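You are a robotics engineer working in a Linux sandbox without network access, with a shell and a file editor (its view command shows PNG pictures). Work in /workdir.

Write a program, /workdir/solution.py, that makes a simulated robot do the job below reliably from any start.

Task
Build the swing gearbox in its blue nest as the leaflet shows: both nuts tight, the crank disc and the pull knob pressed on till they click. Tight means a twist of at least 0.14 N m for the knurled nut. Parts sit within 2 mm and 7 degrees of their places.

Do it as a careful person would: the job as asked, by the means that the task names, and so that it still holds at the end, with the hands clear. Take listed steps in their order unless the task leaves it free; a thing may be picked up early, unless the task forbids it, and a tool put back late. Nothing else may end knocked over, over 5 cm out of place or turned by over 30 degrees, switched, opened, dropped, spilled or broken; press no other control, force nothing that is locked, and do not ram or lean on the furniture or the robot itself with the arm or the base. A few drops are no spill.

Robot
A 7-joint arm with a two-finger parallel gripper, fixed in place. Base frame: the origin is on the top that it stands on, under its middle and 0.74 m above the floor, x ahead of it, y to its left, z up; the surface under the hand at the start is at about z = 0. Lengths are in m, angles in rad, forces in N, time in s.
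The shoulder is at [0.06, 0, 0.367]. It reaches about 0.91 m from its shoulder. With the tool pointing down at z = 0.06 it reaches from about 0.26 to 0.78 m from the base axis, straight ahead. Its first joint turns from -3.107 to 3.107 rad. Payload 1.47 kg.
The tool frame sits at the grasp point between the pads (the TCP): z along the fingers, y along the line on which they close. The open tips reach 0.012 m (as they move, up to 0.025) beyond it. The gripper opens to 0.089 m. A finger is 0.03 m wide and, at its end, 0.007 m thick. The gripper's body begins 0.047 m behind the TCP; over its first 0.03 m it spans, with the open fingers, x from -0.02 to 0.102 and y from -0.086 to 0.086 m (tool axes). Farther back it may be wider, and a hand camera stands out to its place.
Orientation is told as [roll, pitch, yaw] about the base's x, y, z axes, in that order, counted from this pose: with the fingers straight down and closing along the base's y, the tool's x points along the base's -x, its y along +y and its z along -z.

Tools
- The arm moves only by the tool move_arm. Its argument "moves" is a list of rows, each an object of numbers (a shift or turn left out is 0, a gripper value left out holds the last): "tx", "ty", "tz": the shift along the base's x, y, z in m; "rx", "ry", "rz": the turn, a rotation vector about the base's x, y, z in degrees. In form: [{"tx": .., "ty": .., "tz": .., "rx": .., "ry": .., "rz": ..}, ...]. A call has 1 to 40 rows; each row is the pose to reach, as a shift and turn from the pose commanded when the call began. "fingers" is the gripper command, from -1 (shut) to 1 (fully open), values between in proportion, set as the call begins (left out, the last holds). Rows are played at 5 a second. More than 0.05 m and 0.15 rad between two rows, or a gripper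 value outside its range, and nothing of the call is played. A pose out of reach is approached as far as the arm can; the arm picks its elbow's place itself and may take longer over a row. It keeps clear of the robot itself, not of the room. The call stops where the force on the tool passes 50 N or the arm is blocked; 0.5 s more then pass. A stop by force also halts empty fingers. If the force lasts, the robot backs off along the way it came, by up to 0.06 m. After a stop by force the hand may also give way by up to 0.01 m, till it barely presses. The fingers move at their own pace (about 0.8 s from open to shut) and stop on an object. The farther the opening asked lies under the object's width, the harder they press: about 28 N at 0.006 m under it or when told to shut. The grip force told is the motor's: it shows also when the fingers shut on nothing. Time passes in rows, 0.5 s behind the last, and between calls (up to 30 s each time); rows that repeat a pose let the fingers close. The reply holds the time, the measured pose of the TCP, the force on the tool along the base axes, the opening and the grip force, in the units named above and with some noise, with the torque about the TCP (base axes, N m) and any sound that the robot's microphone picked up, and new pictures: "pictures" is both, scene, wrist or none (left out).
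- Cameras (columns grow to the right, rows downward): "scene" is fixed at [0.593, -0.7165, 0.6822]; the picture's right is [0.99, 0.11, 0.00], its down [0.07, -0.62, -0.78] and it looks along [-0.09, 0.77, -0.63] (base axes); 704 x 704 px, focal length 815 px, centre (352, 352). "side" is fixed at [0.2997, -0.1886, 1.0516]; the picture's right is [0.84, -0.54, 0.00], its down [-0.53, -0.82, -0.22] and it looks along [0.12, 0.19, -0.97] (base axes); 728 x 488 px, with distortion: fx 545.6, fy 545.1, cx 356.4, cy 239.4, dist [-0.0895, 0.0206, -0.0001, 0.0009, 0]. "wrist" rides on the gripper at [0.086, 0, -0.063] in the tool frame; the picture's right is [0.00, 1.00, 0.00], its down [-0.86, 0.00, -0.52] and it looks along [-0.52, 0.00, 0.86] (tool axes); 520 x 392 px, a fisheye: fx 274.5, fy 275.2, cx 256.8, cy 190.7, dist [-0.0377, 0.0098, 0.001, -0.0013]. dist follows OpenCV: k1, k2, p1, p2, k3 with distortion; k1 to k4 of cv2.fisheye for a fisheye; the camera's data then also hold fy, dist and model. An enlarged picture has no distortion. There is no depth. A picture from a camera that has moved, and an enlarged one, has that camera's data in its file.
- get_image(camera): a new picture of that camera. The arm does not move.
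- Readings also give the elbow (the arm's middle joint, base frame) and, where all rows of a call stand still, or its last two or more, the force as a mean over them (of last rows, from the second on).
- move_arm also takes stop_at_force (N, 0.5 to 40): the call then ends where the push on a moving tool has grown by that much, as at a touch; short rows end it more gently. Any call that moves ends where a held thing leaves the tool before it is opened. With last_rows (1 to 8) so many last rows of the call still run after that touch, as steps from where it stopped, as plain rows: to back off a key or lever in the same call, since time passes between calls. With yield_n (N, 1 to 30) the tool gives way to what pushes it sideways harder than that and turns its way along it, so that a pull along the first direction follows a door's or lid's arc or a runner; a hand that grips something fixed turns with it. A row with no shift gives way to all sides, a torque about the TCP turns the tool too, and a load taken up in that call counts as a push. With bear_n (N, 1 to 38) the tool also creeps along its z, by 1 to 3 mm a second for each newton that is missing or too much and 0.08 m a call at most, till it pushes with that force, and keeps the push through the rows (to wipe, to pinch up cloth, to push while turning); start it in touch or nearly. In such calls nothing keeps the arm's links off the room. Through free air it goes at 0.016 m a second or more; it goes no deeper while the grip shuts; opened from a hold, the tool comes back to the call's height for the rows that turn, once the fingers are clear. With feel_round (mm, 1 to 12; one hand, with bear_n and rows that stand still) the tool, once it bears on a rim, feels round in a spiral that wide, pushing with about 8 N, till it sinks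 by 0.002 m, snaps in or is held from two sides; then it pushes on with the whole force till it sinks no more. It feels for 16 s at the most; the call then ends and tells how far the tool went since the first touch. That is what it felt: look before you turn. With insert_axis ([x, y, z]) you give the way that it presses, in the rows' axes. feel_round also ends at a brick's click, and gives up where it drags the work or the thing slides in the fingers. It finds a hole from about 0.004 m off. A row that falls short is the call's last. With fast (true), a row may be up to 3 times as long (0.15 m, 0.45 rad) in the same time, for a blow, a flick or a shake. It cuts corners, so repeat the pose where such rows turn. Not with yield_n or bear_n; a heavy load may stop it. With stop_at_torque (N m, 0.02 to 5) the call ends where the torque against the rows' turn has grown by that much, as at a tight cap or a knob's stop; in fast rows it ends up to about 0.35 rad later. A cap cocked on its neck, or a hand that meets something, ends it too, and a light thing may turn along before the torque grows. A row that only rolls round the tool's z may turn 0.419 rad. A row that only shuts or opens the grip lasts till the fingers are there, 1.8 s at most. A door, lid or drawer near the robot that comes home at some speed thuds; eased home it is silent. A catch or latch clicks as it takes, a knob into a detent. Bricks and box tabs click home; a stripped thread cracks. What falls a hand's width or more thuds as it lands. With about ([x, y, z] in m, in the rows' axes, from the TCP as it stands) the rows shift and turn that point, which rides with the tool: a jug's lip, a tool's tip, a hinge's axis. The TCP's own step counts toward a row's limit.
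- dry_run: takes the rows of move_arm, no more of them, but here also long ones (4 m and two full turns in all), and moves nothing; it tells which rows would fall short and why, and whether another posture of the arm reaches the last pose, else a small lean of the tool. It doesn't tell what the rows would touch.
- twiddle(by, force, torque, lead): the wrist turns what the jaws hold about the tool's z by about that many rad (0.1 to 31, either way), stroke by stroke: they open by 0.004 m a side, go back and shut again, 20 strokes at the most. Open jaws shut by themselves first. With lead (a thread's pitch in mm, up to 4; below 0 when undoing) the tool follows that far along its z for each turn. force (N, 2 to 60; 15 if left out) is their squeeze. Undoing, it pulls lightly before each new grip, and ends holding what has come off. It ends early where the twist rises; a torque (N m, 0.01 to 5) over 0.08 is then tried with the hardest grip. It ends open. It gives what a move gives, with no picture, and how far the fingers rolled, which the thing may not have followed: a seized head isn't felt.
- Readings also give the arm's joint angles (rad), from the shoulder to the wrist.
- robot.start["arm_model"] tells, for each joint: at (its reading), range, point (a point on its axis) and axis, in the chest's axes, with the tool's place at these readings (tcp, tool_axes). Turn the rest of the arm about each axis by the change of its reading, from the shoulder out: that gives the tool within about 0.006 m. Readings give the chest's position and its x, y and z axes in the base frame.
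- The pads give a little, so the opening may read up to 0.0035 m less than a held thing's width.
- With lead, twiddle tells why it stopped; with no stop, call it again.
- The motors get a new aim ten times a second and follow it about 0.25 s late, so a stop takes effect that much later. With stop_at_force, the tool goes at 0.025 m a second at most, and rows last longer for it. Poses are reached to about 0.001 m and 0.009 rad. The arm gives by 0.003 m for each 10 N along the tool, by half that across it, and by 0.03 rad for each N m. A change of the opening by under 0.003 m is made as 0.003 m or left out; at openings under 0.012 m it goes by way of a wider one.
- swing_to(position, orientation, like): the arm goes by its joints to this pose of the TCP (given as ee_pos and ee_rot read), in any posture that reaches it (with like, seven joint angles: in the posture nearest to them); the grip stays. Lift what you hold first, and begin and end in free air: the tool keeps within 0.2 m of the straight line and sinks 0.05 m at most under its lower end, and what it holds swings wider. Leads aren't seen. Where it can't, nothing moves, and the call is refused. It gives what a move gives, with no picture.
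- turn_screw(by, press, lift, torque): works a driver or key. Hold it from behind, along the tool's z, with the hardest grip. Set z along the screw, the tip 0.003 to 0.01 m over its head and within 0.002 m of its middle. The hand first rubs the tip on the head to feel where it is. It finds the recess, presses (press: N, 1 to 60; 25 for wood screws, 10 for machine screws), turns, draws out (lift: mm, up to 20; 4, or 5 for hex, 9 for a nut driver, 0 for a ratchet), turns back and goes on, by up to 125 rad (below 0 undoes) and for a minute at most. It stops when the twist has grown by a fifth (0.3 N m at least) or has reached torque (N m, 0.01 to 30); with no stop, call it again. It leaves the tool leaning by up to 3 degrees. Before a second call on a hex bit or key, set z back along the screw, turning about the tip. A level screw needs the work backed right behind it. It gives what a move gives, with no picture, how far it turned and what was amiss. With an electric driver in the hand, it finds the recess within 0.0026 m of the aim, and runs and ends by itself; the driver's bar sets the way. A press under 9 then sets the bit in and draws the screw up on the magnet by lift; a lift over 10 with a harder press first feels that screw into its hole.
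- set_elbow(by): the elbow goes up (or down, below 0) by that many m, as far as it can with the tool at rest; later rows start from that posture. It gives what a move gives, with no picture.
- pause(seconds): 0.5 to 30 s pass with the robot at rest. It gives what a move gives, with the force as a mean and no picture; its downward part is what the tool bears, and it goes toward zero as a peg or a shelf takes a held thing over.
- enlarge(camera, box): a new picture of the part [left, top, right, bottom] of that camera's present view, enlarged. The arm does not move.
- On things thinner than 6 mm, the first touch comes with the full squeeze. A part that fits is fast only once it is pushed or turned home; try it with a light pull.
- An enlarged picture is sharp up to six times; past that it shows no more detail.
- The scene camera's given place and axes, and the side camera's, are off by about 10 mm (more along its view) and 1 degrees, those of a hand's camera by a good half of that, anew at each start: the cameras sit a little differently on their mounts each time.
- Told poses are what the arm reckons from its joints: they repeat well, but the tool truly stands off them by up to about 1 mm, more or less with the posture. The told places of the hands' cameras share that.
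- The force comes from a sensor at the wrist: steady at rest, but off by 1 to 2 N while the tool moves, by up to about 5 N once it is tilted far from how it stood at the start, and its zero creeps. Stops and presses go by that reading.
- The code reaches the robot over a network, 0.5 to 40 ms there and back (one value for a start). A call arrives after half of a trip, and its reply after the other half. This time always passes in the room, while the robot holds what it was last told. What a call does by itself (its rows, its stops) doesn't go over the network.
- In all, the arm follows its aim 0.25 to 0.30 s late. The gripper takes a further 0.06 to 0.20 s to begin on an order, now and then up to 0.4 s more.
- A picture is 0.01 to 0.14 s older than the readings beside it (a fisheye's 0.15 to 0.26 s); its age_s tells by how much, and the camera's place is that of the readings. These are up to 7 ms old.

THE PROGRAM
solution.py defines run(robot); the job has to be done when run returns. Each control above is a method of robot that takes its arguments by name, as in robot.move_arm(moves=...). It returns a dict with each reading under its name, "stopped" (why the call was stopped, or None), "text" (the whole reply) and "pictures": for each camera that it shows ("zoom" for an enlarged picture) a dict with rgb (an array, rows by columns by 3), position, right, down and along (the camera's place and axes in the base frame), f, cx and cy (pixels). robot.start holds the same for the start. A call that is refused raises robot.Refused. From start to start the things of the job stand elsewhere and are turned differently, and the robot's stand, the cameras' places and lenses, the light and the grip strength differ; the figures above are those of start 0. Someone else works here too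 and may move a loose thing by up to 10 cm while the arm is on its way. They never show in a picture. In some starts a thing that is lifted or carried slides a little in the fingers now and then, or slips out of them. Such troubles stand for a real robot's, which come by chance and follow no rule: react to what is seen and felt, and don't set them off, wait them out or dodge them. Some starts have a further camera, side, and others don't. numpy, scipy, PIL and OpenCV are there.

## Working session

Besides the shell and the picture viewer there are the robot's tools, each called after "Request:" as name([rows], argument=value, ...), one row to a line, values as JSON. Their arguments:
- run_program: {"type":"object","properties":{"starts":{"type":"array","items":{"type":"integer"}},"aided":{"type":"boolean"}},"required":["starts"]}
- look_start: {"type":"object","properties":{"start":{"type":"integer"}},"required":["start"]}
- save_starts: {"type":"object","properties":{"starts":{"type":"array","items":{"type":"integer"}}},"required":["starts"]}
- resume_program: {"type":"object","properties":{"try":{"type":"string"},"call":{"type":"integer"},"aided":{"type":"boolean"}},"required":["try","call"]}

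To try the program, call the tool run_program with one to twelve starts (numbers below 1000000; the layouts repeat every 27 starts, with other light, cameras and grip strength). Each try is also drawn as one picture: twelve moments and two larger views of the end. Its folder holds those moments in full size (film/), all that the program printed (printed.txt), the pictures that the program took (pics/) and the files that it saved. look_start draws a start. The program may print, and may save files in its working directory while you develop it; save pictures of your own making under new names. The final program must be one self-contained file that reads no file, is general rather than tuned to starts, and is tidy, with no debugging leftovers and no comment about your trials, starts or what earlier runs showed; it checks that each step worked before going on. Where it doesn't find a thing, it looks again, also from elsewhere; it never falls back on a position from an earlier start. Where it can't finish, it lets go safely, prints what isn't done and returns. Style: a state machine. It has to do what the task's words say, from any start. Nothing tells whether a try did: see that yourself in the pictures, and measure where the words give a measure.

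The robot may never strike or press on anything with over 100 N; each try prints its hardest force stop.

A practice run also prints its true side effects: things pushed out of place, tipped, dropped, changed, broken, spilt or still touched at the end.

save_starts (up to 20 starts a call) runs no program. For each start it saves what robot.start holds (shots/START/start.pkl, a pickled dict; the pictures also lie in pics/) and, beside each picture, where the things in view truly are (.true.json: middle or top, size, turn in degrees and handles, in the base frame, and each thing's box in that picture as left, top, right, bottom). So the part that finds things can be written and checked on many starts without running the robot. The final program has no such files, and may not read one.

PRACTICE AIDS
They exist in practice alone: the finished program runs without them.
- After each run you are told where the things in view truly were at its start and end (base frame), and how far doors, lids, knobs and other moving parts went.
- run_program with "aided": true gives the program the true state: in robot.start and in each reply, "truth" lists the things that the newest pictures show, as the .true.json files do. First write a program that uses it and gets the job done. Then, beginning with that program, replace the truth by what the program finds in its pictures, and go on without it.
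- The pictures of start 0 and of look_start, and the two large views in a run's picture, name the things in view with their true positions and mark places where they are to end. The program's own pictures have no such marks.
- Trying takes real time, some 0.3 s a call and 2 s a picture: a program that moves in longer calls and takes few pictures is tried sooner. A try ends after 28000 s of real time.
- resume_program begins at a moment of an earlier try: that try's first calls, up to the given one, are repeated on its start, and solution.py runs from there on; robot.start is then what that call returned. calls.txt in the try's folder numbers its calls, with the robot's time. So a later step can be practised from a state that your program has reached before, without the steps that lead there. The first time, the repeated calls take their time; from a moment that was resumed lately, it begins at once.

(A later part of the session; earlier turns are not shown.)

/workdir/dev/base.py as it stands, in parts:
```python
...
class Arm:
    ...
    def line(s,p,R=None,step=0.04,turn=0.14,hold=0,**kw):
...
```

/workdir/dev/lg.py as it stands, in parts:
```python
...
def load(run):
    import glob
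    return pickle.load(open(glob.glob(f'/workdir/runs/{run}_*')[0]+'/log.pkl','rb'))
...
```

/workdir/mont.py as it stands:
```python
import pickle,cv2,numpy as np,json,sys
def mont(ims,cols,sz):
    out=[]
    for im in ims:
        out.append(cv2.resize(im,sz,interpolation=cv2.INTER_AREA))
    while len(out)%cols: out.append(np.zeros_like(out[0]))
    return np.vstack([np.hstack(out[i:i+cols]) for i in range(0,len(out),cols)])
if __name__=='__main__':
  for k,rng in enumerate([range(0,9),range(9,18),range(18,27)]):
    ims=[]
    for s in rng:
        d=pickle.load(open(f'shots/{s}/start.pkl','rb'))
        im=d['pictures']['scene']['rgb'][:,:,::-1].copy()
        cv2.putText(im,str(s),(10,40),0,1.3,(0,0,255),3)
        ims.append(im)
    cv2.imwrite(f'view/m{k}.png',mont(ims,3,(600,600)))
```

```bash
mkdir -p /workdir/src; cd /workdir; cat > src/a_geo.py <<'EOF'
"""Builds the swing gearbox in its nest.

A state machine (class Job) surveys the bench, then takes each part through
find -> pick -> carry -> seat -> fasten -> check. Things are measured by fitting
the edges of simple solid models to the hand camera's pictures.
Poses are 4 x 4 matrices in the base frame; shapes are written in mm.
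"""
import itertools
from dataclasses import dataclass

import cv2
import numpy as np
from scipy.spatial.transform import Rotation

MM = 1e-3
DEG = np.pi / 180
X, Y, Z = np.eye(3)
DOWN = np.diag([-1.0, 1.0, -1.0, 1.0])
SHOULDER = np.array([0.06, 0.0, 0.367])
FULL_OPENING = 0.089


# ---------------------------------------------------------------- geometry

def wrap(angle):
    return (angle + np.pi) % (2 * np.pi) - np.pi


def unit(v):
    return v / np.maximum(np.linalg.norm(v, axis=-1, keepdims=True), 1e-12)


def pose(at=(0, 0, 0), turn=(0, 0, 0)):
    """The pose with this position and this rotation vector."""
    T = np.eye(4)
    T[:3, :3] = cv2.Rodrigues(np.array(turn, float))[0]
    T[:3, 3] = at
    return T


def frame(x, y, z, at):
    T = np.eye(4)
    T[:3] = np.column_stack([x, y, z, at])
    return T


def flat(x, y, z=0.0, yaw=0.0):
    return pose((x, y, z), (0, 0, yaw))


def along(axis, at):
    """A pose whose z is this axis, by the least turn from upright."""
    hinge = np.cross(Z, axis)
    hinge = unit(hinge) if np.linalg.norm(hinge) > 1e-6 else X
    return pose(at, hinge * angle_between(Z, axis))


def inverse(T):
    return np.linalg.inv(T)


def apply(T, points):
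    return np.asarray(points) @ T[:3, :3].T + T[:3, 3]


def shifted(T, by):
    return pose(by) @ T


def turned(T, turn, about=None):
    """T, turned by a rotation vector in the base's axes about a point (its own origin)."""
    about = T[:3, 3] if about is None else about
    return pose(about, turn) @ pose(-about) @ T


def turn_between(A, B):
    return Rotation.from_matrix(B[:3, :3] @ A[:3, :3].T).as_rotvec()


def angle_between(a, b):
    return np.arctan2(np.linalg.norm(np.cross(a, b)), np.dot(a, b))


def gap_between(A, B):
    return np.linalg.norm(A[:3, 3] - B[:3, 3])


def yaw_of(T):
    return np.arctan2(T[1, 0], T[0, 0])


def outward(point):
    """The level direction from the robot's column to a point."""
    return unit((point - SHOULDER) * [1, 1, 0])


def piece(z0, z1, r=0.0, top=None, size=None, at=(0, 0), hole=False):
    """An upright cylinder or cone (radius r to top), or a box (size) with corners of radius r."""
    core = (0, 0) if size is None else np.array(size) / 2 - r
    return np.r_[np.r_[at, core, r, r if top is None else top, z0, z1] * MM, hole]


class Shape:
    """A rigid thing: the union of its pieces, less those that are holes."""

    def __init__(self, *pieces):
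        self.pieces = np.array(pieces)
        self.hole = self.pieces[:, 8] > 0
        rims = [[self.rim(p, p[4], p[6]), self.rim(p, p[5], p[7])] for p in self.pieces]
        self.hulls = [np.vstack([low[0], high[0]]) for (low, high), p in zip(rims, self.pieces) if not p[8]]
        self.rim_points, self.rim_tangents = map(np.vstack, zip(*itertools.chain(*rims)))
        self.points = np.vstack(self.hulls)
        self.low, self.high = self.points.min(0), self.points.max(0)
        self.middle = (self.low + self.high) / 2
        self.radius = np.linalg.norm(self.points - self.middle, axis=1).max()

    @staticmethod
    def rim(p, r, z):
        """Points and tangents round a piece's outline."""
        step = max(1.2 * MM, (4 * (p[2] + p[3]) + 2 * np.pi * r) / 130)
        points, tangents = [], []
        for k, sign in enumerate([(1, 1), (-1, 1), (-1, -1), (1, -1)]):
            corner = np.r_[p[:2] + p[2:4] * sign, z]
            count = max(3, round(np.pi / 2 * r / step)) if r > 0 else 0
            for a in (k + (np.arange(count) + 0.5) / max(count, 1)) * np.pi / 2:
                points.append(corner + r * np.array([np.cos(a), np.sin(a), 0]))
                tangents.append([-np.sin(a), np.cos(a), 0])
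            a = (k + 1) * np.pi / 2
            normal, tangent = np.array([np.cos(a), np.sin(a), 0]), np.array([-np.sin(a), np.cos(a), 0])
            length = 2 * p[2 + k % 2]
            for s in np.linspace(0, length, int(np.ceil(length / step)) + 1)[:-1]:
                points.append(corner + r * normal + s * tangent)
                tangents.append(tangent)
        return np.array(points), np.array(tangents)

    def distance(self, points):
        """Signed distance from points, in the shape's axes, to its surface."""
        x, y, z = np.moveaxis(np.asarray(points, np.float32), -1, 0)
        solid, hollow = np.full(x.shape, 9.0, np.float32), -9.0
        for cx, cy, hx, hy, r0, r1, z0, z1, hole in self.pieces.tolist():
            dx, dy = np.abs(x - cx) - hx, np.abs(y - cy) - hy
            side = np.hypot(np.maximum(dx, 0), np.maximum(dy, 0)) + np.minimum(np.maximum(dx, dy), 0) - r0
            if r1 != r0:
                side -= (r1 - r0) * np.clip((z - z0) / (z1 - z0), 0, 1)
            if hole:
                hollow = np.maximum(hollow, -np.maximum(side, z0 - z))
                continue
            end = np.maximum(z0 - z, z - z1)
            outside = np.hypot(np.maximum(side, 0), np.maximum(end, 0))
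            solid = np.minimum(solid, outside + np.minimum(np.maximum(side, end), 0))
        return np.maximum(solid, hollow)

    def edges(self, eye):
        """Points and tangents of the rims and of the upright outlines seen from an eye."""
        points, tangents = [self.rim_points], [self.rim_tangents]
        for p in self.pieces[~self.hole]:
            s = np.linspace(0, 1, int(np.clip((p[7] - p[6]) / MM, 1, 14)) + 2)[1:-1, None]
            for sign in np.array([(1, 1), (-1, 1), (-1, -1), (1, -1)]):
                corner = p[:2] + p[2:4] * sign
                sight = eye[:2] - corner
                spread = np.arccos(min(1.0, p[4] / max(np.linalg.norm(sight), 1e-9)))
                for a in np.arctan2(sight[1], sight[0]) + np.array([-spread, spread])[:1 + (p[4] > 0)]:
                    normal = np.array([np.cos(a), np.sin(a)])
                    if p[4] == 0 or np.all(normal * sign > 0):
                        low, high = np.r_[corner + p[4] * normal, p[6]], np.r_[corner + p[5] * normal, p[7]]
                        points.append(low + s * (high - low))
                        tangents.append(np.tile(unit(high - low), (len(s), 1)))
        return np.vstack(points), np.vstack(tangents)

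    def hides(self, points, eye, slack):
        """Which points have the shape, grown by slack, between them and the eye."""
        way = eye - points
        length = np.linalg.norm(way, axis=1)
        way = way / length[:, None] + 1e-9
        a, b = (self.low - slack - points) / way, (self.high + slack - points) / way
        enter, leave = np.maximum(np.minimum(a, b).max(1), 0), np.minimum(np.maximum(a, b).min(1), length)
        hidden = leave > enter
        steps = np.r_[np.geomspace(0.004, 0.12, 9), np.linspace(0.16, 0.98, 17)]
        t = enter[hidden, None] + (leave - enter)[hidden, None] * steps
        hidden[hidden] = (self.distance(points[hidden, None] + t[..., None] * way[hidden, None]) < slack).any(1)
        return hidden


@dataclass
class Body:
    """A shape at a pose."""
    shape: Shape
    pose: np.ndarray

    def distance(self, points):
        return self.shape.distance(apply(inverse(self.pose), points))

    @property
    def middle(self):
        return apply(self.pose, self.shape.middle)

    @property
    def points(self):
        return apply(self.pose, self.shape.points)
EOF
python - <<'EOF'
import pickle,numpy as np,cv2
exec(open('/workdir/src/a_geo.py').read())
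from dev.base import project
from mont import mont
# stand measurement: rectify z=0.10 from side camera in several starts
ims=[]
for s in (3,4,5,8,11,13):
    d=pickle.load(open(f'shots/{s}/start.pkl','rb'))
    for cam in ('side','scene'):
        c=d['pictures'][cam]
        u=np.arange(-250,250); xx,yy=np.meshgrid(u,-u+50)
        P=np.stack([xx*1e-3,yy*1e-3,np.full(xx.shape,0.10)],-1).reshape(-1,3)-c['position']
        v=np.stack([P@c['right'],P@c['down'],P@c['along']],-1); n=v[:,:2]/v[:,2:]
        if 'dist' in c:
            r2=(n**2).sum(1,keepdims=True); n=n*(1+c['dist'][0]*r2+c['dist'][1]*r2**2)
        m=(n*c['f']+[c['cx'],c['cy']]).reshape(500,500,2).astype(np.float32)
        im=cv2.remap(c['rgb'][:,:,::-1],m[...,0],m[...,1],1); im=(255*(im/255.)**0.6).astype(np.uint8)
        for k in range(0,500,50): cv2.line(im,(k,0),(k,500),(255,0,255) if k!=250 else (0,0,255),1); cv2.line(im,(0,k),(500,k),(255,0,255) if k!=300 else (0,0,255),1)
        ims.append(im)
cv2.imwrite('view/a.png',mont(ims,4,(500,500)))
EOF
```

```text
(no output)
```

View /workdir/view/a.png

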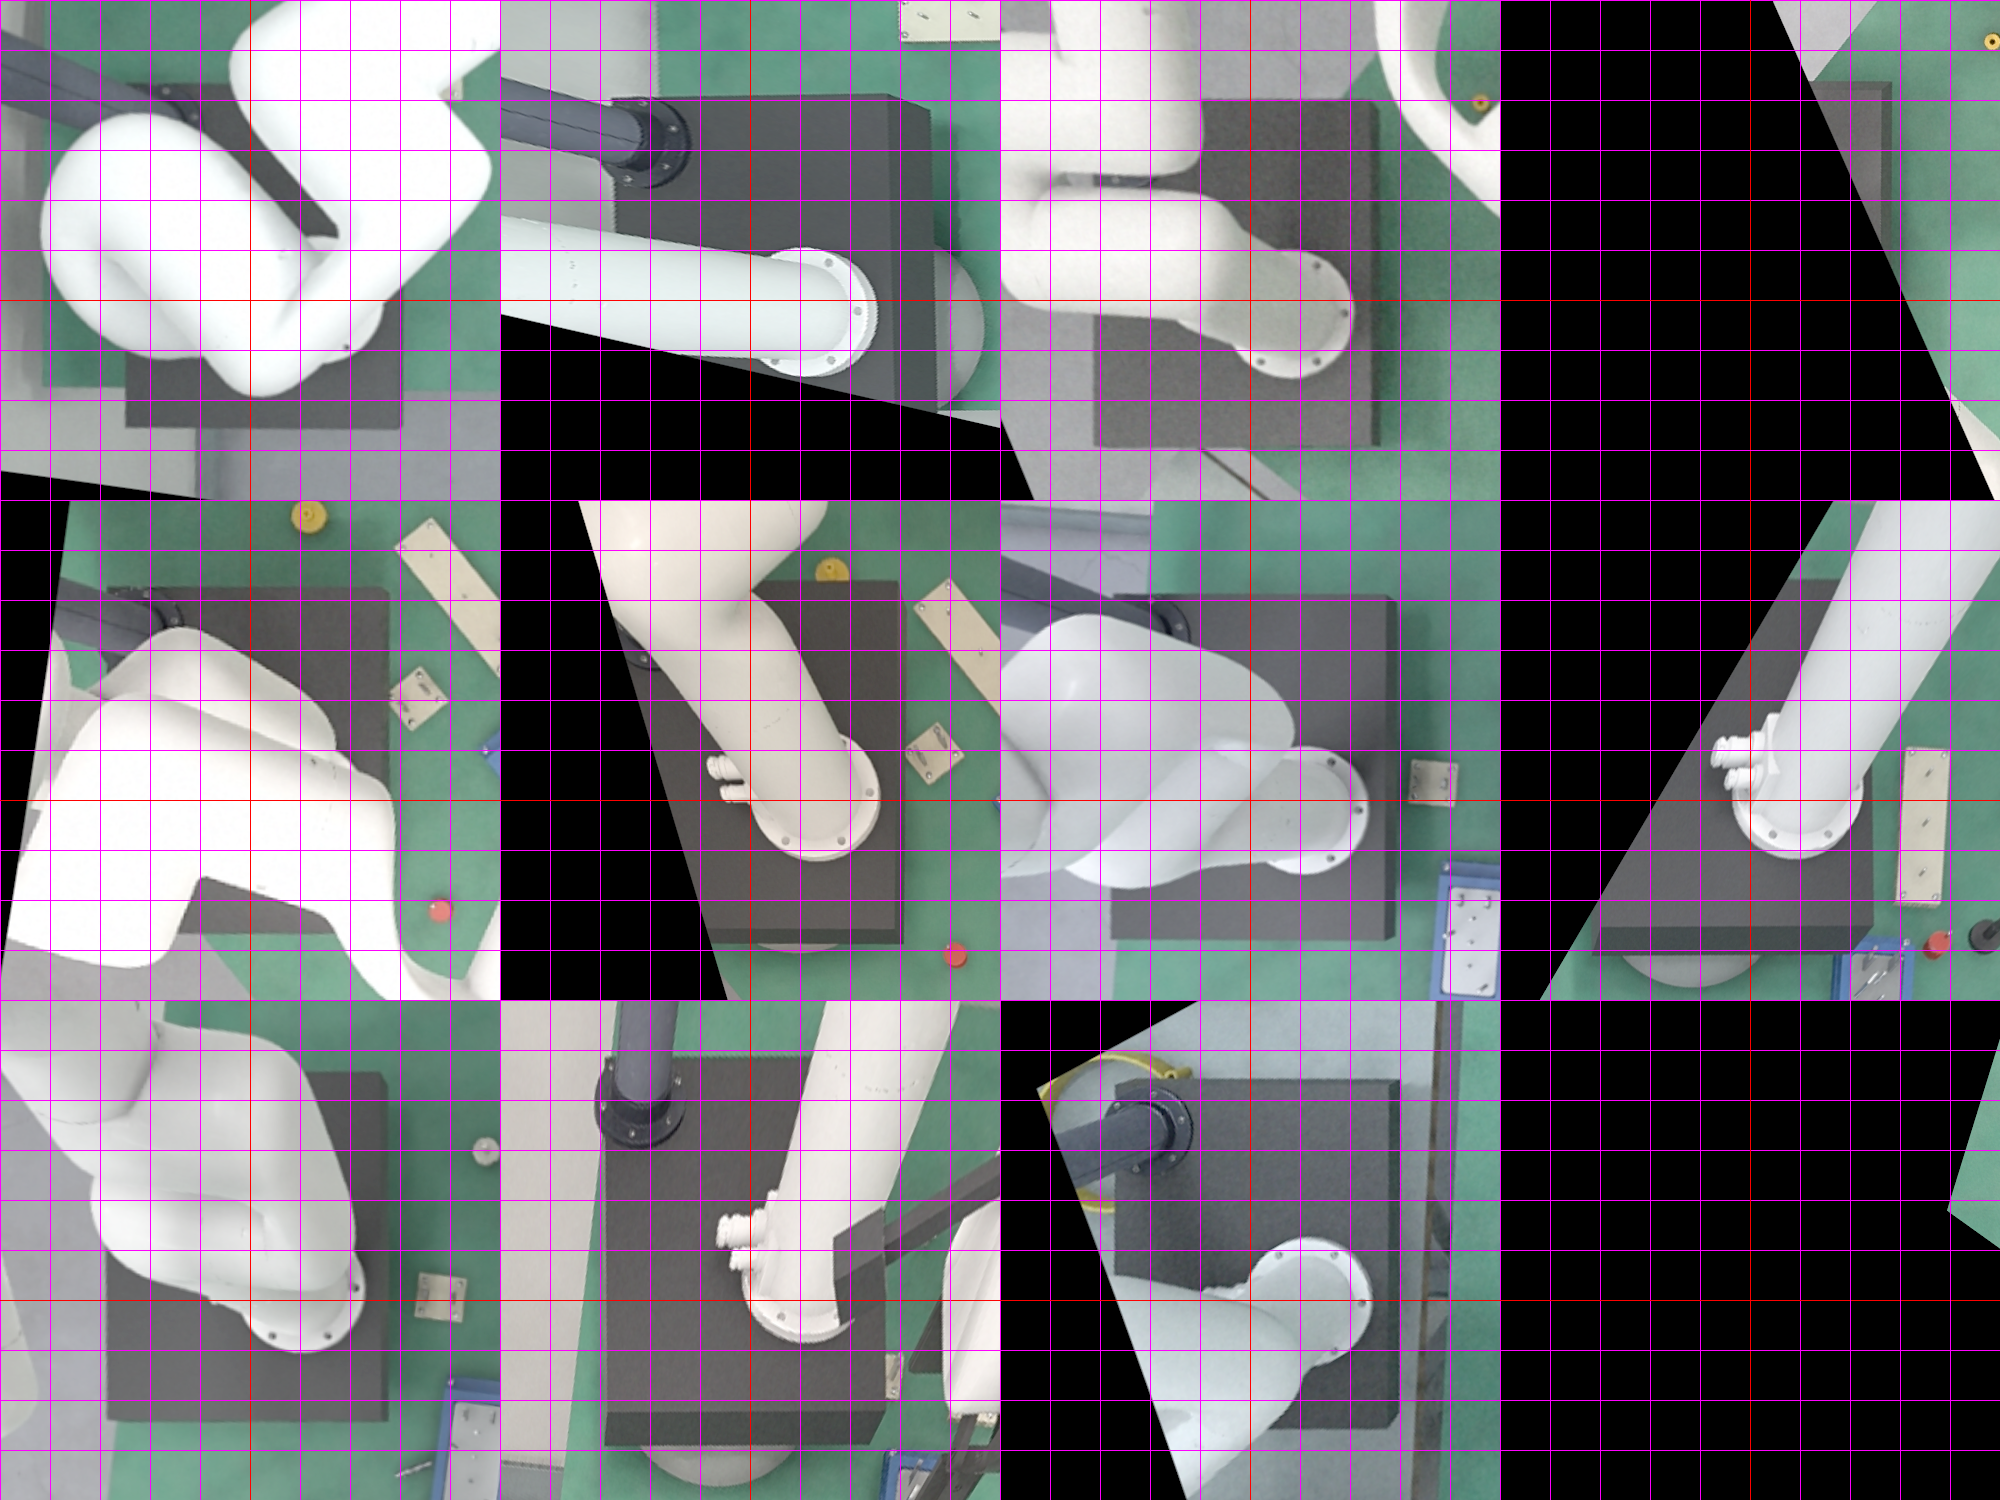

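```bash
cd /workdir; cat > src/b_models.py <<'EOF'


# ---------------------------------------------------------------- the things

# The plate's frame: origin on the bench under its middle, x along it away from the worm.
PINS = {'white': (-26, 0), 'idler': (0, 0), 'crank': (26, 0)}
STUDS = [(-9, -21.3), (47, 19)]
PLATE_TOP, STUD_TOP, COVER_TOP = 14, 47, 40

NEST = Shape(piece(0, 8, size=(170, 85)), piece(8, 16, size=(140, 82)),
             piece(8, 16, size=(118, 60), hole=True))
PLATE = Shape(piece(8, PLATE_TOP, 6, size=(116, 58)),
              *[piece(PLATE_TOP, 29, 2, at=at) for at in PINS.values()],
              *[piece(PLATE_TOP, STUD_TOP, 2.5, at=at) for at in STUDS],
              *[piece(PLATE_TOP, 33, size=(3.1, 4), at=(-44.5 + x, y)) for x in (-4.95, 4.95) for y in (-14.5, 14.5)])
WORKSPACE = Shape(piece(0, 50, size=(124, 66)))
LEAFLET_LEAN = 27 * DEG
LEAFLET = Shape(piece(0, 297, size=(420, 2)))
LEAFLET_BACK = Shape(piece(0, 4, size=(420, 193), at=(0, 96.5)), piece(0, 200, size=(320, 70), at=(0, 150)))
ROBOT = [Body(Shape(piece(55, 100, size=(274, 344), at=(0, 50)), piece(0, 60, 100)), pose()),
         Body(Shape(piece(100, 112, 63, at=(60, 0)), piece(100, 430, 50, at=(60, 0))), pose()),
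         Body(Shape(piece(100, 1200, 30, at=(-105, 168))), pose())]

WORM = Shape(piece(-21, 21, 3), piece(-12, 12, 4.5))
CRANK = Shape(piece(0, 4.5, 18.8), piece(4.5, 17.5, 6), piece(17.5, 25.5, 4.5), piece(25.5, 34, 3))
IDLER = Shape(piece(0, 5, 8), piece(5, 10, 17.8), piece(10, 19, 6), piece(0, 19, 2.2, hole=True))
WHITE = Shape(piece(0, 10, 8), piece(10, 18, 13.8), piece(18, 26, 4.5), piece(26, 36, 3))
COVER = Shape(piece(0, 26, 6, size=(116, 58)), piece(26, 27, size=(12, 24), at=(-47, 0)),
              *[piece(23, 26, 4.8, at=PINS[name], hole=True) for name in ('white', 'crank')],
              *[piece(23, 26, 2.8, at=at, hole=True) for at in STUDS])
NUT = Shape(piece(0, 3, 6), piece(3, 12, 8.5), piece(0, 12, 2.8, hole=True))
KNOB = Shape(piece(0, 9, 6), piece(9, 18, 9.5), piece(18, 20, 9.5, top=7.5))
DISC = Shape(piece(0, 9, 12.5), piece(9, 11, 12.5, top=11))


def fingertip(opening):
    """How far the fingertips reach beyond the tool's origin."""
    return np.sqrt(0.055 ** 2 - (opening / 2 - 0.009) ** 2) - 0.0299


def hand_shape(opening):
    """The parts of the hand that can hide things from its camera, in the tool's frame."""
    half, tip = opening / 2 / MM, fingertip(opening) / MM
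    pieces = [piece(-110, -47, size=(42, 104))]
    for side in (-1, 1):
        pieces += [piece(tip - 17, tip - 1, size=(32, 7), at=(0, side * (half + 3.5))),
                   piece(tip - 50, tip - 17, size=(32, 13), at=(0, side * (half + 6.5))),
                   piece(tip - 66, tip - 48, size=(38, 26), at=(0, side * (half + 15))),
                   piece(tip - 95, tip - 64, size=(38, 42), at=(0, side * (half + 22)))]
    return Shape(*pieces)


def hand_balls(opening):
    """Balls (x, y, z, radius) that cover the hand, in the tool's frame; the fingers' come first."""
    half, tip = opening / 2 / MM, fingertip(opening) / MM
    balls = []
    for back, out, radius, xs in [(3.5, 3.5, 3.5, (-12, -8, -4, 0, 4, 8, 12)), (10, 3.5, 3.5, (-12.5, -6, 0, 6, 12.5)),
                                  (22, 6, 6, (-11, -4, 4, 11)), (34, 6, 6, (-11, 0, 11)), (46, 7, 7, (-10, 10)),
                                  (58, 15, 13, (-7, 7)), (74, 28, 14, (-6, 6))]:
        balls += [(x, side * (half + out), tip - back, radius) for x in xs for side in (-1, 1)]
    balls += [(0, y, -69, 23) for y in (-28, 0, 28)] + [(0, y, -100, 37) for y in (-20, 20)]
    balls += [(0, 0, -140, 48), (0, 0, -175, 57), (0, 0, -215, 50), (87, 0, -66, 23), (60, 0, -95, 14),
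              (-47, 0, -93, 26), (-47, 0, -122, 26)]
    return np.array(balls) * MM
EOF
cat > src/d_arm.py <<'EOF'


# ---------------------------------------------------------------- the arm

class Chain:
    """The arm's kinematics, for many postures at once."""

    def __init__(self, start):
        model, chest = start['arm_model'], np.array(start['chest position'])
        self.zero = np.array(model['at'])
        self.points = np.array(model['point']) + chest
        self.axes = unit(np.array(model['axis']))
        self.tool = frame(*model['tool_axes'], model['tcp'] + chest)
        self.low, self.high = np.array(model['range']).T
        self.low[3] = 0.33                      # the elbow stays on this side of straight
        self.twists = np.zeros((7, 4, 4))
        for twist, point, axis in zip(self.twists, self.points, self.axes):
            twist[:3, :3] = np.cross(np.eye(3), axis)
            twist[:3, 3] = np.cross(point, axis)

    def forward(self, q):
        """The tool's poses, and a point and the direction of each joint's axis."""
        T = np.tile(np.eye(4), (len(q), 1, 1))
        points, axes = [], []
        for i, twist in enumerate(self.twists):
            points.append(T[:, :3, :3] @ self.points[i] + T[:, :3, 3])
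            axes.append(T[:, :3, :3] @ self.axes[i])
            a = (q[:, i] - self.zero[i])[:, None, None]
            T = T @ (np.eye(4) + np.sin(a) * twist + (1 - np.cos(a)) * twist @ twist)
        return T @ self.tool, np.stack(points, 1), np.stack(axes, 1)

    def solve(self, tools, seed=None):
        """Joint angles for tool poses, with the elbow up, and their strain (infinite if out of reach)."""
        tools = np.asarray(tools)
        if seed is not None:
            return self.relax(tools, np.tile(seed, (len(tools), 1)) if np.ndim(seed) == 1 else seed.copy())
        bearing = np.arctan2(tools[:, 1, 3], tools[:, 0, 3] - SHOULDER[0])
        hinge = np.cross(-tools[:, :3, 2], Z)
        upright = Rotation.from_rotvec(hinge).apply(tools[:, :3, 0])
        q = np.tile([0, 0.3, 0, 1.9, 0, 0.8, 0], (len(tools), 1))
        q[:, 0], q[:, 6] = bearing, wrap(bearing - np.arctan2(upright[:, 1], upright[:, 0]))
        q[:, 4] = 0.3 * np.sign(q[:, 6])
        return self.relax(tools, q)

    def relax(self, tools, q):
        margin = np.array([0.2, 0.2, 0.2, 0.17, 0.2, 0.2, 0.25])
        plain = np.array([0, 0, 0.6, 0, 0.35, 0, 0])
        for _ in range(36):
            T, points, axes = self.forward(q)
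            miss = np.hstack([400 * (tools[:, :3, 3] - T[:, :3, 3]),
                              50 * np.cross(T[:, :3, :3], tools[:, :3, :3], axis=1).sum(2)])
            J = np.concatenate([400 * np.cross(axes, T[:, None, :3, 3] - points), 100 * axes], 2)
            excess = q - np.clip(q, self.low + margin, self.high - margin)
            stiff = plain ** 2 + 0.05 + 150 * (excess != 0)
            step = np.linalg.solve(J @ J.transpose(0, 2, 1) + stiff[:, None] * np.eye(7),
                                   J @ miss[..., None] - (plain ** 2 * q + 150 * excess)[..., None])[..., 0]
            q = q + step * np.minimum(1, 0.25 / (np.abs(step).max(1, keepdims=True) + 1e-9))
            if np.abs(step).max() < 2e-3:
                break
        strain = ((plain * q) ** 2).sum(1) + 150 * (excess ** 2).sum(1) + 3 * np.maximum(0.9 - q[:, 3], 0) ** 2
        reached = (np.linalg.norm(miss, axis=1) < 0.5) & np.all((q > self.low + 0.07) & (q < self.high - 0.07), 1)
        return q, np.where(reached, strain, np.inf)

    def link_balls(self, q):
        """Centres and radii of balls that cover the forearm and the wrist."""
        points = self.forward(q)[1]
        forearm = [points[:, 3] + s * (points[:, 4] - points[:, 3]) for s in np.linspace(0, 0.8, 5)]
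        return np.stack(forearm + [points[:, 4], points[:, 6]], 1), np.array([0.06] * 5 + [0.07, 0.055])


class Trouble(Exception):
    """A step that did not work; the state machine decides what follows."""


class Arm:
    """Moves the hand, clear of what is known to stand about."""

    CLUTTER = 0.040                             # no loose part stands higher
    MARGIN = 0.015

    def __init__(self, robot):
        self.robot = robot
        self.chain = Chain(robot.start)
        self.furniture = []                     # bodies that the whole arm keeps clear of
        self.work = []                          # bodies that the hand only passes over
        self.load = None                        # the held body, in the tool's frame
        self.read(robot.start)

    def read(self, reply):
        self.tool = pose(reply['ee_pos'], Rotation.from_euler('xyz', reply['ee_rot']).as_rotvec()) @ DOWN
        self.q = np.array(reply['joint angles'])
        self.opening, self.squeeze = reply['opening'], reply['gripper_force']
        self.force = np.array(reply['wrist_force'])
        return reply

    def play(self, tools, **options):
        """Plays rows through these poses. They are counted from the measured pose, which undoes its sag."""
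        rows = [dict(zip(('tx', 'ty', 'tz', 'rx', 'ry', 'rz'),
                         np.r_[T[:3, 3] - self.tool[:3, 3], turn_between(self.tool, T) / DEG].tolist()))
                for T in tools]
        if 'opening' in options:
            options['fingers'] = float(np.clip(2 * options.pop('opening') / FULL_OPENING - 1, -1, 1))
        return self.read(self.robot.move_arm(moves=rows, **options))

    def line(self, goal, step=0.03, rest=0, **options):
        """Goes straight to a pose."""
        turn, shift = turn_between(self.tool, goal), goal[:3, 3] - self.tool[:3, 3]
        count = int(np.clip(np.ceil(max(np.linalg.norm(shift) / step, np.linalg.norm(turn) / 0.14)), 1, 36))
        shares = np.r_[np.arange(1, count + 1) / count, np.ones(rest)]
        return self.play([shifted(turned(self.tool, s * turn), s * shift) for s in shares], **options)

    def stay(self, rows, **options):
        return self.play([self.tool] * rows, **options)

    def settle(self, goal):
        """Trims the pose till the measured one is the goal."""
        for _ in range(3):
            if gap_between(self.tool, goal) < 0.2 * MM and np.linalg.norm(turn_between(self.tool, goal)) < 0.25 * DEG:
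                break
            self.line(goal)

    def balls(self, opening, load):
        balls = hand_balls(opening)
        if load is not None:
            points = load.points[::max(1, len(load.points) // 50)]
            balls = np.vstack([balls, np.c_[points, np.zeros(len(points))]])
        return balls

    def room(self, tools, opening, bodies, floor=-1.0, load=None):
        """The least gap between the hand, at each pose, and these bodies or a level floor."""
        tools, balls = np.asarray(tools), self.balls(opening, load)
        centres = balls[:, :3] @ tools[:, :3, :3].transpose(0, 2, 1) + tools[:, None, :3, 3]
        gaps = centres[..., 2] - floor
        for body in bodies:
            gaps = np.minimum(gaps, body.distance(centres))
        return (gaps - balls[:, 3]).min(1)

    def arm_room(self, q):
        centres, radii = self.chain.link_balls(q)
        gaps = centres[..., 2] - self.CLUTTER
        for body in self.furniture + ROBOT[::2]:
            gaps = np.minimum(gaps, body.distance(centres))
        return (gaps - radii).min(1)

    def free_room(self, q, opening):
        """The gap in free air at each posture; over the bench a small one counts as enough."""
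        tools = self.chain.forward(q)[0]
        low = self.room(tools, opening, self.work, self.CLUTTER, self.load) + self.MARGIN - 3 * MM
        beside = self.room(tools, opening, self.furniture + ROBOT, load=self.load)
        return np.minimum.reduce([low, beside, self.arm_room(q)])

    def route(self, start, end):
        """Postures to swing through from start to end, or None."""
        needed = min(self.MARGIN, *self.free_room(np.array([start, end]), self.opening) - 2 * MM)
        for vias in self.detours(start, end):
            stops = np.array([start, *vias, end])
            legs = np.linspace(stops[:-1], stops[1:], 48, axis=1)
            tips = [self.chain.forward(leg)[0][:, :3, 3] for leg in legs]
            direct = all(np.linalg.norm(p - np.linspace(p[0], p[-1], len(p)), axis=1).max() < 0.16
                         and p[:, 2].min() > min(p[0, 2], p[-1, 2]) - 0.035 for p in tips)
            if direct and self.free_room(np.vstack(legs), self.opening).min() >= needed:
                return stops[1:]
        return None

    def detours(self, start, end):
        """Ever wider ways between two postures, as lists of postures on the way."""
        yield []
        for rise, shares in [(0.015, [0.5]), (0.04, [0.5]), (0.03, [0.3, 0.7]), (0.09, [0.5]), (0.05, [0, 0.5, 1]),
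                             (0.12, [0.1, 0.5, 0.9]), (0.2, [0, 0.5, 1]), (0.3, [0, 0.5, 1])]:
            share = np.array(shares)[:, None]
            seeds = start + share * (end - start)
            tools = self.chain.forward(seeds)[0]
            ends = self.chain.forward(np.array([start, end]))[0][:, 2, 3]
            tools[:, 2, 3] = ends[0] + share[:, 0] * (ends[1] - ends[0]) + rise
            for out in (0, 0.06, -0.06, -0.15):
                vias, strain = self.chain.solve([shifted(T, out * outward(T[:3, 3])) for T in tools], seeds)
                if np.isfinite(strain).all():
                    yield vias

    def travel(self, goal, q):
        """Goes through free air to a pose, in the posture q. Tells whether there was a way."""
        if np.abs(q - self.q).max() < 0.35 and gap_between(self.tool, goal) < 0.02:
            self.line(goal)
            return True
        stops = self.route(self.q, q)
        if stops is None:
            return False
        for tool, like in zip([*self.chain.forward(stops)[0][:-1], goal], stops):
            orientation = Rotation.from_matrix((tool @ DOWN)[:3, :3]).as_euler('xyz')
            try:
                reply = self.robot.swing_to(position=tool[:3, 3].tolist(), orientation=orientation.tolist(),
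                                            like=like.tolist())
            except self.robot.Refused:
                return False
            if self.read(reply)['stopped']:
                raise Trouble('stopped on the way: ' + reply['stopped'])
        return gap_between(self.tool, goal) < 5 * MM

    def effort(self, q):
        """Roughly the seconds that it takes to get to each posture."""
        return 1.5 * np.abs(q - self.q).max(-1)

    def reach_best(self, tools, costs):
        """Travels to the cheapest of these poses that is free and in reach; gives its index."""
        tools = np.asarray(tools)
        q, strain = self.chain.solve(tools)
        gaps = self.free_room(q, self.opening)
        costs = np.where(gaps > 0.8 * self.MARGIN, costs + strain + 0.3 * self.effort(q), np.inf)
        for i in np.argsort(costs)[:6]:
            if np.isfinite(costs[i]) and self.travel(tools[i], q[i]):
                return i
        raise Trouble('found no way to a free pose')
EOF
cat > dev/t_ik.py <<'EOF'
import pickle,time
for f in ('a_geo','b_models','d_arm'): exec(open(f'/workdir/src/{f}.py').read())
np.set_printoptions(precision=2,suppress=True,linewidth=170)
d=pickle.load(open('shots/8/start.pkl','rb'))
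ch=Chain(d); print(ch.forward(np.array([d['joint angles']]))[0], d['ee_pos'])
for r,z in [(0.15,0.05),(0.172,0.05),(0.172,0.1),(0.2,0.1),(0.25,0.1),(0.5,0.05),(0.71,0.03),(0.718,0.03)]:
    T=[flat(0.06+r,0,z,y)@DOWN for y in np.arange(-180,180,45)*DEG]
    t=time.time(); q,s=ch.solve(T); print(r,z,time.time()-t,s); 
    if r in(0.172,0.5): print(q)
for r in (0.75,0.8,0.82,0.83):
    T=[turned(flat(0.06+r,0,0.03,np.pi)@DOWN,-Y*a) for a in np.arange(0,75,5)*DEG]
    q,s=ch.solve(T); print(r,s)
EOF
python dev/t_ik.py
```

```text
[[[-1.   -0.   -0.    0.4 ]
  [-0.    1.    0.   -0.33]
  [ 0.    0.   -1.    0.32]
  [ 0.    0.    0.    1.  ]]] [0.3957, -0.3308, 0.3253]
0.15 0.05 0.0069522857666015625 [0.94 0.6  0.6  0.6  1.88 0.6  0.6  0.6 ]
0.172 0.05 0.0051555633544921875 [0.7 0.7 0.7 0.7 0.7 0.7 0.7 0.7]
[[ 1.29  1.52 -1.2   2.96 -1.22 -1.46  1.46]
 [ 1.29  1.52 -1.2   2.96 -1.22 -1.46  0.67]
 [ 1.29  1.52 -1.2   2.96 -1.22 -1.46 -0.11]
 [ 1.28  1.52 -1.2   2.96 -1.22 -1.46 -0.9 ]
 [ 1.29  1.52 -1.2   2.96 -1.22 -1.46 -1.69]
 [-1.28  1.52  1.2   2.96  1.22 -1.46  0.9 ]
 [-1.28  1.52  1.2   2.96  1.22 -1.46  0.12]
 [-1.28  1.52  1.2   2.96  1.22 -1.46 -0.67]]
0.172 0.1 0.009880781173706055 [inf inf inf inf inf inf inf inf]
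[[ 0.88 -1.03 -1.59  3.14 -1.58  1.03  0.88]
 [ 0.88 -1.03 -1.59  3.14 -1.58  1.03  0.09]
 [ 0.88 -1.02 -1.59  3.14 -1.58  1.03 -0.69]
 [ 0.88 -1.02 -1.59  3.14 -1.58  1.03 -1.48]
 [ 0.88 -0.71 -1.47  3.14 -1.47  0.71 -2.27]
 [-0.88 -1.02  1.59  3.14  1.58  1.03  1.48]
 [-0.88 -1.02  1.59  3.14  1.58  1.03  0.69]
 [-0.88 -1.02  1.59  3.14  1.58  1.03 -0.09]]
0.2 0.1 0.008280277252197266 [inf inf inf inf inf inf inf inf]
0.25 0.1 0.003767251968383789 [0.14 0.14 0.13 0.13 0.39 0.13 0.13 0.13]
0.5 0.05 0.0015075206756591797 [0.   0.   0.   0.   0.07 0.   0.   0.  ]
[[ 0.    0.61 -0.    2.1  -0.    0.43  0.  ]
 [-0.    0.61  0.    2.1  -0.    0.43 -0.78]
 [-0.    0.61  0.    2.1  -0.    0.43 -1.57]
 [-0.    0.61  0.    2.1  -0.    0.43 -2.36]
 [-0.38  0.66  0.35  2.08 -0.48  0.48 -2.81]
 [ 0.    0.61 -0.    2.1   0.    0.43  2.36]
 [ 0.    0.61 -0.    2.1   0.    0.43  1.57]
 [ 0.    0.61 -0.    2.1   0.    0.43  0.79]]
0.71 0.03 0.008139610290527344 [0.09 0.09 0.09 0.09  inf 0.1  0.09 0.09]
0.718 0.03 0.008233070373535156 [0.48 0.48 0.49 0.49  inf 0.49 0.49 0.49]
0.75 [ inf  inf 0.11 0.   0.   0.   0.   0.   0.   0.   0.   0.   0.   0.   0.  ]
0.8 [ inf  inf  inf  inf  inf 0.17 0.   0.   0.   0.   0.   0.   0.   0.   0.  ]
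0.82 [ inf  inf  inf  inf  inf  inf  inf 0.12 0.02 0.   0.   0.   0.01 0.08 0.5 ]
0.83 [ inf  inf  inf  inf  inf  inf  inf  inf 0.19 0.07 0.05 0.06 0.14 0.5   inf]
```

```bash
cd /workdir; python - <<'EOF'
import re
s=open('src/d_arm.py').read()
a=s.index('    def solve(self, tools, seed=None):'); b=s.index('    def link_balls')
s=s[:a]+'''    def postures(self, tools):
        """The ways to reach tool poses, with the wrist plain or flipped: the pose's index, joints, strain."""
        tools = np.asarray(tools)
        bearing = np.arctan2(tools[:, 1, 3], tools[:, 0, 3] - SHOULDER[0])
        upright = Rotation.from_rotvec(np.cross(-tools[:, :3, 2], Z)).apply(tools[:, :3, 0])
        roll = bearing - np.arctan2(upright[:, 1], upright[:, 0])
        seeds = []
        for flip, bend in [(0, 0.8), (self.FLIP, -0.5), (-self.FLIP, -0.5)]:
            seeds.append(np.tile([0, 0.3, 0, 2.1, flip, bend, 0], (len(tools), 1)))
            seeds[-1][:, 0], seeds[-1][:, 6] = bearing, wrap(roll - flip)
        index = np.tile(np.arange(len(tools)), 3)
        q, strain = self.solve(tools[index], np.vstack(seeds))
        found = np.isfinite(strain)
        return index[found], q[found], strain[found]

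    def solve(self, tools, seeds):
        """Joint angles for tool poses, near the seeds, and their strain (infinite if out of reach)."""
        tools = np.asarray(tools)
        q = seeds + np.zeros((len(tools), 7))
        margin = np.array([0.2, 0.2, 0.2, 0.2, 0.2, 0.2, 0.25])
        weight = np.array([0, 0, 0.4, 0, 0.2, 0, 0])
        flipped = np.abs(q[:, 4]) > np.pi / 2
        easy = np.outer(flipped * np.sign(q[:, 4]) * self.FLIP, np.arange(7) == 4)
        for _ in range(30):
            T, points, axes = self.forward(q)
            miss = np.hstack([400 * (tools[:, :3, 3] - T[:, :3, 3]),
                              50 * np.cross(T[:, :3, :3], tools[:, :3, :3], axis=1).sum(2)])
            J = np.concatenate([400 * np.cross(axes, T[:, None, :3, 3] - points), 100 * axes], 2)
            excess = q - np.clip(q, self.low + margin, self.high - margin)
            stiffness = weight + 0.05 + 150 * (excess != 0)
            step = np.linalg.solve(J @ J.transpose(0, 2, 1) + stiffness[:, None] * np.eye(7),
                                   J @ miss[..., None] - (weight * (q - easy) + 150 * excess)[..., None])[..., 0]
            q = q + step * np.minimum(1, 0.25 / (np.abs(step).max(1, keepdims=True) + 1e-9))
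            if np.abs(step).max() < 2e-3:
                break
        strain = (3 * weight * (q - easy) ** 2 + 150 * excess ** 2).sum(1) + 0.6 * flipped
        strain += 3 * np.maximum(0.9 - q[:, 3], 0) ** 2 + 10 * np.maximum(q[:, 3] - 2.8, 0) ** 2
        reached = (np.linalg.norm(miss, axis=1) < 0.5) & (np.abs(q[:, 2]) < 0.9)
        reached &= np.all((q > self.low + 0.08) & (q < self.high - 0.08), 1)
        return q, np.where(reached, strain, np.inf)

'''+s[b:]
s=s.replace('''    """The arm's kinematics, for many postures at once."""
''','''    """The arm's kinematics, for many postures at once."""

    FLIP = 2.65                                 # the fifth joint with the wrist flipped, for near work
''')
a=s.index('        q, strain = self.chain.solve(tools)\n        gaps'); 
s=s[:a]+'''        index, q, strain = self.chain.postures(tools)
        costs = np.asarray(costs)[index] + strain + 0.3 * self.effort(q)
        costs[self.free_room(q, self.opening) < 0.8 * self.MARGIN] = np.inf
        for i in np.argsort(costs)[:8]:
            if np.isfinite(costs[i]) and self.travel(tools[index[i]], q[i]):
                return index[i]
        raise Trouble('found no way to a free pose')
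'''
open('src/d_arm.py','w').write(s)
EOF
cat > dev/t_ik.py <<'EOF'
import pickle,time
for f in ('a_geo','b_models','d_arm'): exec(open(f'/workdir/src/{f}.py').read())
np.set_printoptions(precision=2,suppress=True,linewidth=170)
d=pickle.load(open('shots/8/start.pkl','rb'))
ch=Chain(d)
for r,z in [(0.15,0.03),(0.172,0.05),(0.172,0.1),(0.2,0.1),(0.25,0.1),(0.28,0.1),(0.5,0.05),(0.71,0.03)]:
    T=[flat(0.06+r,0,z,y)@DOWN for y in np.arange(-180,180,90)*DEG]
    t=time.time(); i,q,s=ch.postures(T); print(r,z,time.time()-t); print(np.c_[i,q,s])
EOF
python dev/t_ik.py
```

```text
0.15 0.03 0.0063512325286865234
[[ 0.    0.3   0.36 -0.06  2.83  2.69  0.05 -2.45  0.61]
 [ 1.    0.29  0.36 -0.06  2.83  2.69  0.05  2.26  0.61]
 [ 2.    0.29  0.36 -0.06  2.83  2.69  0.05  0.69  0.61]
 [ 3.    0.3   0.36 -0.06  2.83  2.69  0.05 -0.88  0.61]
 [ 0.   -0.29  0.36  0.06  2.83 -2.69  0.05  2.46  0.61]
 [ 1.   -0.3   0.36  0.06  2.83 -2.69  0.05  0.89  0.61]
 [ 2.   -0.29  0.36  0.06  2.83 -2.69  0.05 -0.69  0.61]
 [ 3.   -0.29  0.36  0.06  2.83 -2.69  0.05 -2.26  0.61]]
0.172 0.05 0.00713801383972168
[[ 0.    0.06  0.3   0.12  2.77  2.7  -0.08 -2.53  0.62]
 [ 1.    0.06  0.3   0.12  2.77  2.7  -0.08  2.18  0.62]
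 [ 2.    0.05  0.3   0.12  2.77  2.7  -0.08  0.61  0.62]
 [ 3.    0.06  0.3   0.12  2.77  2.7  -0.08 -0.96  0.62]
 [ 0.   -0.06  0.3  -0.12  2.77 -2.7  -0.08  2.53  0.62]
 [ 1.   -0.06  0.3  -0.12  2.77 -2.7  -0.08  0.96  0.62]
 [ 2.   -0.06  0.3  -0.12  2.77 -2.7  -0.08 -0.61  0.62]
 [ 3.   -0.05  0.3  -0.12  2.77 -2.7  -0.08 -2.18  0.62]]
0.172 0.1 0.007680654525756836
[[ 0.   -0.67  0.11  0.78  2.78  2.86 -0.29 -2.76  1.36]
 [ 1.   -0.67  0.11  0.78  2.78  2.86 -0.29  1.95  1.36]
 [ 2.   -0.67  0.11  0.78  2.78  2.86 -0.29  0.38  1.36]
 [ 3.   -0.67  0.11  0.78  2.78  2.86 -0.29 -1.19  1.36]
 [ 0.    0.67  0.11 -0.78  2.78 -2.86 -0.29  2.76  1.36]
 [ 1.    0.67  0.11 -0.78  2.78 -2.86 -0.29  1.19  1.36]
 [ 2.    0.66  0.11 -0.78  2.78 -2.86 -0.29 -0.38  1.35]
 [ 3.    0.67  0.11 -0.78  2.78 -2.86 -0.29 -1.95  1.35]]
0.2 0.1 0.007434844970703125
[[ 0.   -0.45  0.17  0.55  2.69  2.86 -0.32 -2.78  0.99]
 [ 1.   -0.45  0.17  0.55  2.69  2.86 -0.32  1.94  0.99]
 [ 2.   -0.45  0.17  0.55  2.69  2.86 -0.32  0.36  0.99]
 [ 3.   -0.45  0.17  0.55  2.69  2.86 -0.32 -1.21  0.99]
 [ 0.    0.45  0.17 -0.55  2.69 -2.86 -0.32  2.78  0.99]
 [ 1.    0.45  0.17 -0.55  2.69 -2.86 -0.32  1.21  0.99]
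 [ 2.    0.45  0.17 -0.55  2.69 -2.86 -0.32 -0.36  0.99]
 [ 3.    0.45  0.17 -0.55  2.69 -2.86 -0.32 -1.93  0.99]]
0.25 0.1 0.007394313812255859
[[ 0.    0.   -0.1  -0.    3.02 -0.    0.22  0.    1.01]
 [ 1.    0.   -0.1  -0.    3.02 -0.    0.22 -1.57  1.01]
 [ 3.    0.   -0.1  -0.    3.02 -0.    0.22  1.57  1.  ]
 [ 0.   -0.32  0.28  0.4   2.51  2.86 -0.39 -2.8   0.82]
 [ 1.   -0.32  0.28  0.4   2.51  2.86 -0.39  1.91  0.82]
 [ 2.   -0.32  0.28  0.4   2.51  2.86 -0.39  0.34  0.82]
 [ 3.   -0.31  0.28  0.4   2.51  2.86 -0.39 -1.23  0.82]
 [ 0.    0.32  0.28 -0.4   2.51 -2.86 -0.39  2.8   0.82]
 [ 1.    0.32  0.28 -0.4   2.51 -2.86 -0.39  1.23  0.82]
 [ 2.    0.31  0.28 -0.4   2.51 -2.86 -0.39 -0.34  0.82]
 [ 3.    0.32  0.28 -0.4   2.51 -2.86 -0.39 -1.91  0.82]]
0.28 0.1 0.007534027099609375
[[ 0.    0.   -0.02  0.    2.92 -0.    0.24  0.    0.14]
 [ 1.   -0.   -0.02  0.    2.92 -0.    0.24 -1.57  0.14]
 [ 3.    0.   -0.02  0.    2.92 -0.    0.24  1.57  0.14]
 [ 0.   -0.29  0.35  0.37  2.4   2.84 -0.43 -2.81  0.79]
 [ 1.   -0.28  0.34  0.36  2.4   2.86 -0.43  1.89  0.78]
 [ 2.   -0.28  0.34  0.36  2.4   2.86 -0.43  0.32  0.78]
 [ 3.   -0.28  0.34  0.36  2.4   2.86 -0.43 -1.25  0.78]
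 [ 0.    0.29  0.35 -0.38  2.4  -2.84 -0.43  2.81  0.79]
 [ 1.    0.28  0.34 -0.36  2.4  -2.86 -0.43  1.25  0.78]
 [ 2.    0.28  0.34 -0.36  2.4  -2.86 -0.43 -0.32  0.78]
 [ 3.    0.28  0.34 -0.36  2.4  -2.86 -0.43 -1.89  0.78]]
0.5 0.05 0.0015213489532470703
[[ 0.    0.    0.61 -0.    2.1  -0.    0.43  0.    0.  ]
 [ 1.   -0.    0.61 -0.    2.1  -0.    0.43 -1.57  0.  ]
 [ 2.   -0.38  0.66  0.35  2.08 -0.48  0.48 -2.81  0.29]
 [ 3.    0.    0.61 -0.    2.1  -0.    0.43  1.57  0.  ]
 [ 0.   -0.22  1.04  0.42  1.36  2.66 -0.84 -2.81  0.81]
 [ 1.   -0.13  1.02  0.24  1.34  2.85 -0.82  1.77  0.7 ]
 [ 2.   -0.13  1.02  0.24  1.34  2.85 -0.82  0.2   0.7 ]
 [ 3.   -0.13  1.02  0.24  1.34  2.85 -0.82 -1.37  0.7 ]
 [ 0.    0.22  1.04 -0.42  1.36 -2.66 -0.84  2.81  0.81]
 [ 1.    0.13  1.02 -0.24  1.34 -2.85 -0.82  1.37  0.7 ]
 [ 2.    0.13  1.02 -0.24  1.34 -2.85 -0.82 -0.2   0.7 ]
 [ 3.    0.13  1.02 -0.24  1.34 -2.85 -0.82 -1.77  0.7 ]]
0.71 0.03 0.007430315017700195
[[ 0.    0.    1.36 -0.    0.73 -0.    1.06  0.    0.09]
 [ 1.   -0.    1.36 -0.    0.72 -0.    1.06 -1.57  0.09]
 [ 3.    0.    1.36 -0.    0.72 -0.    1.06  1.57  0.09]]
```

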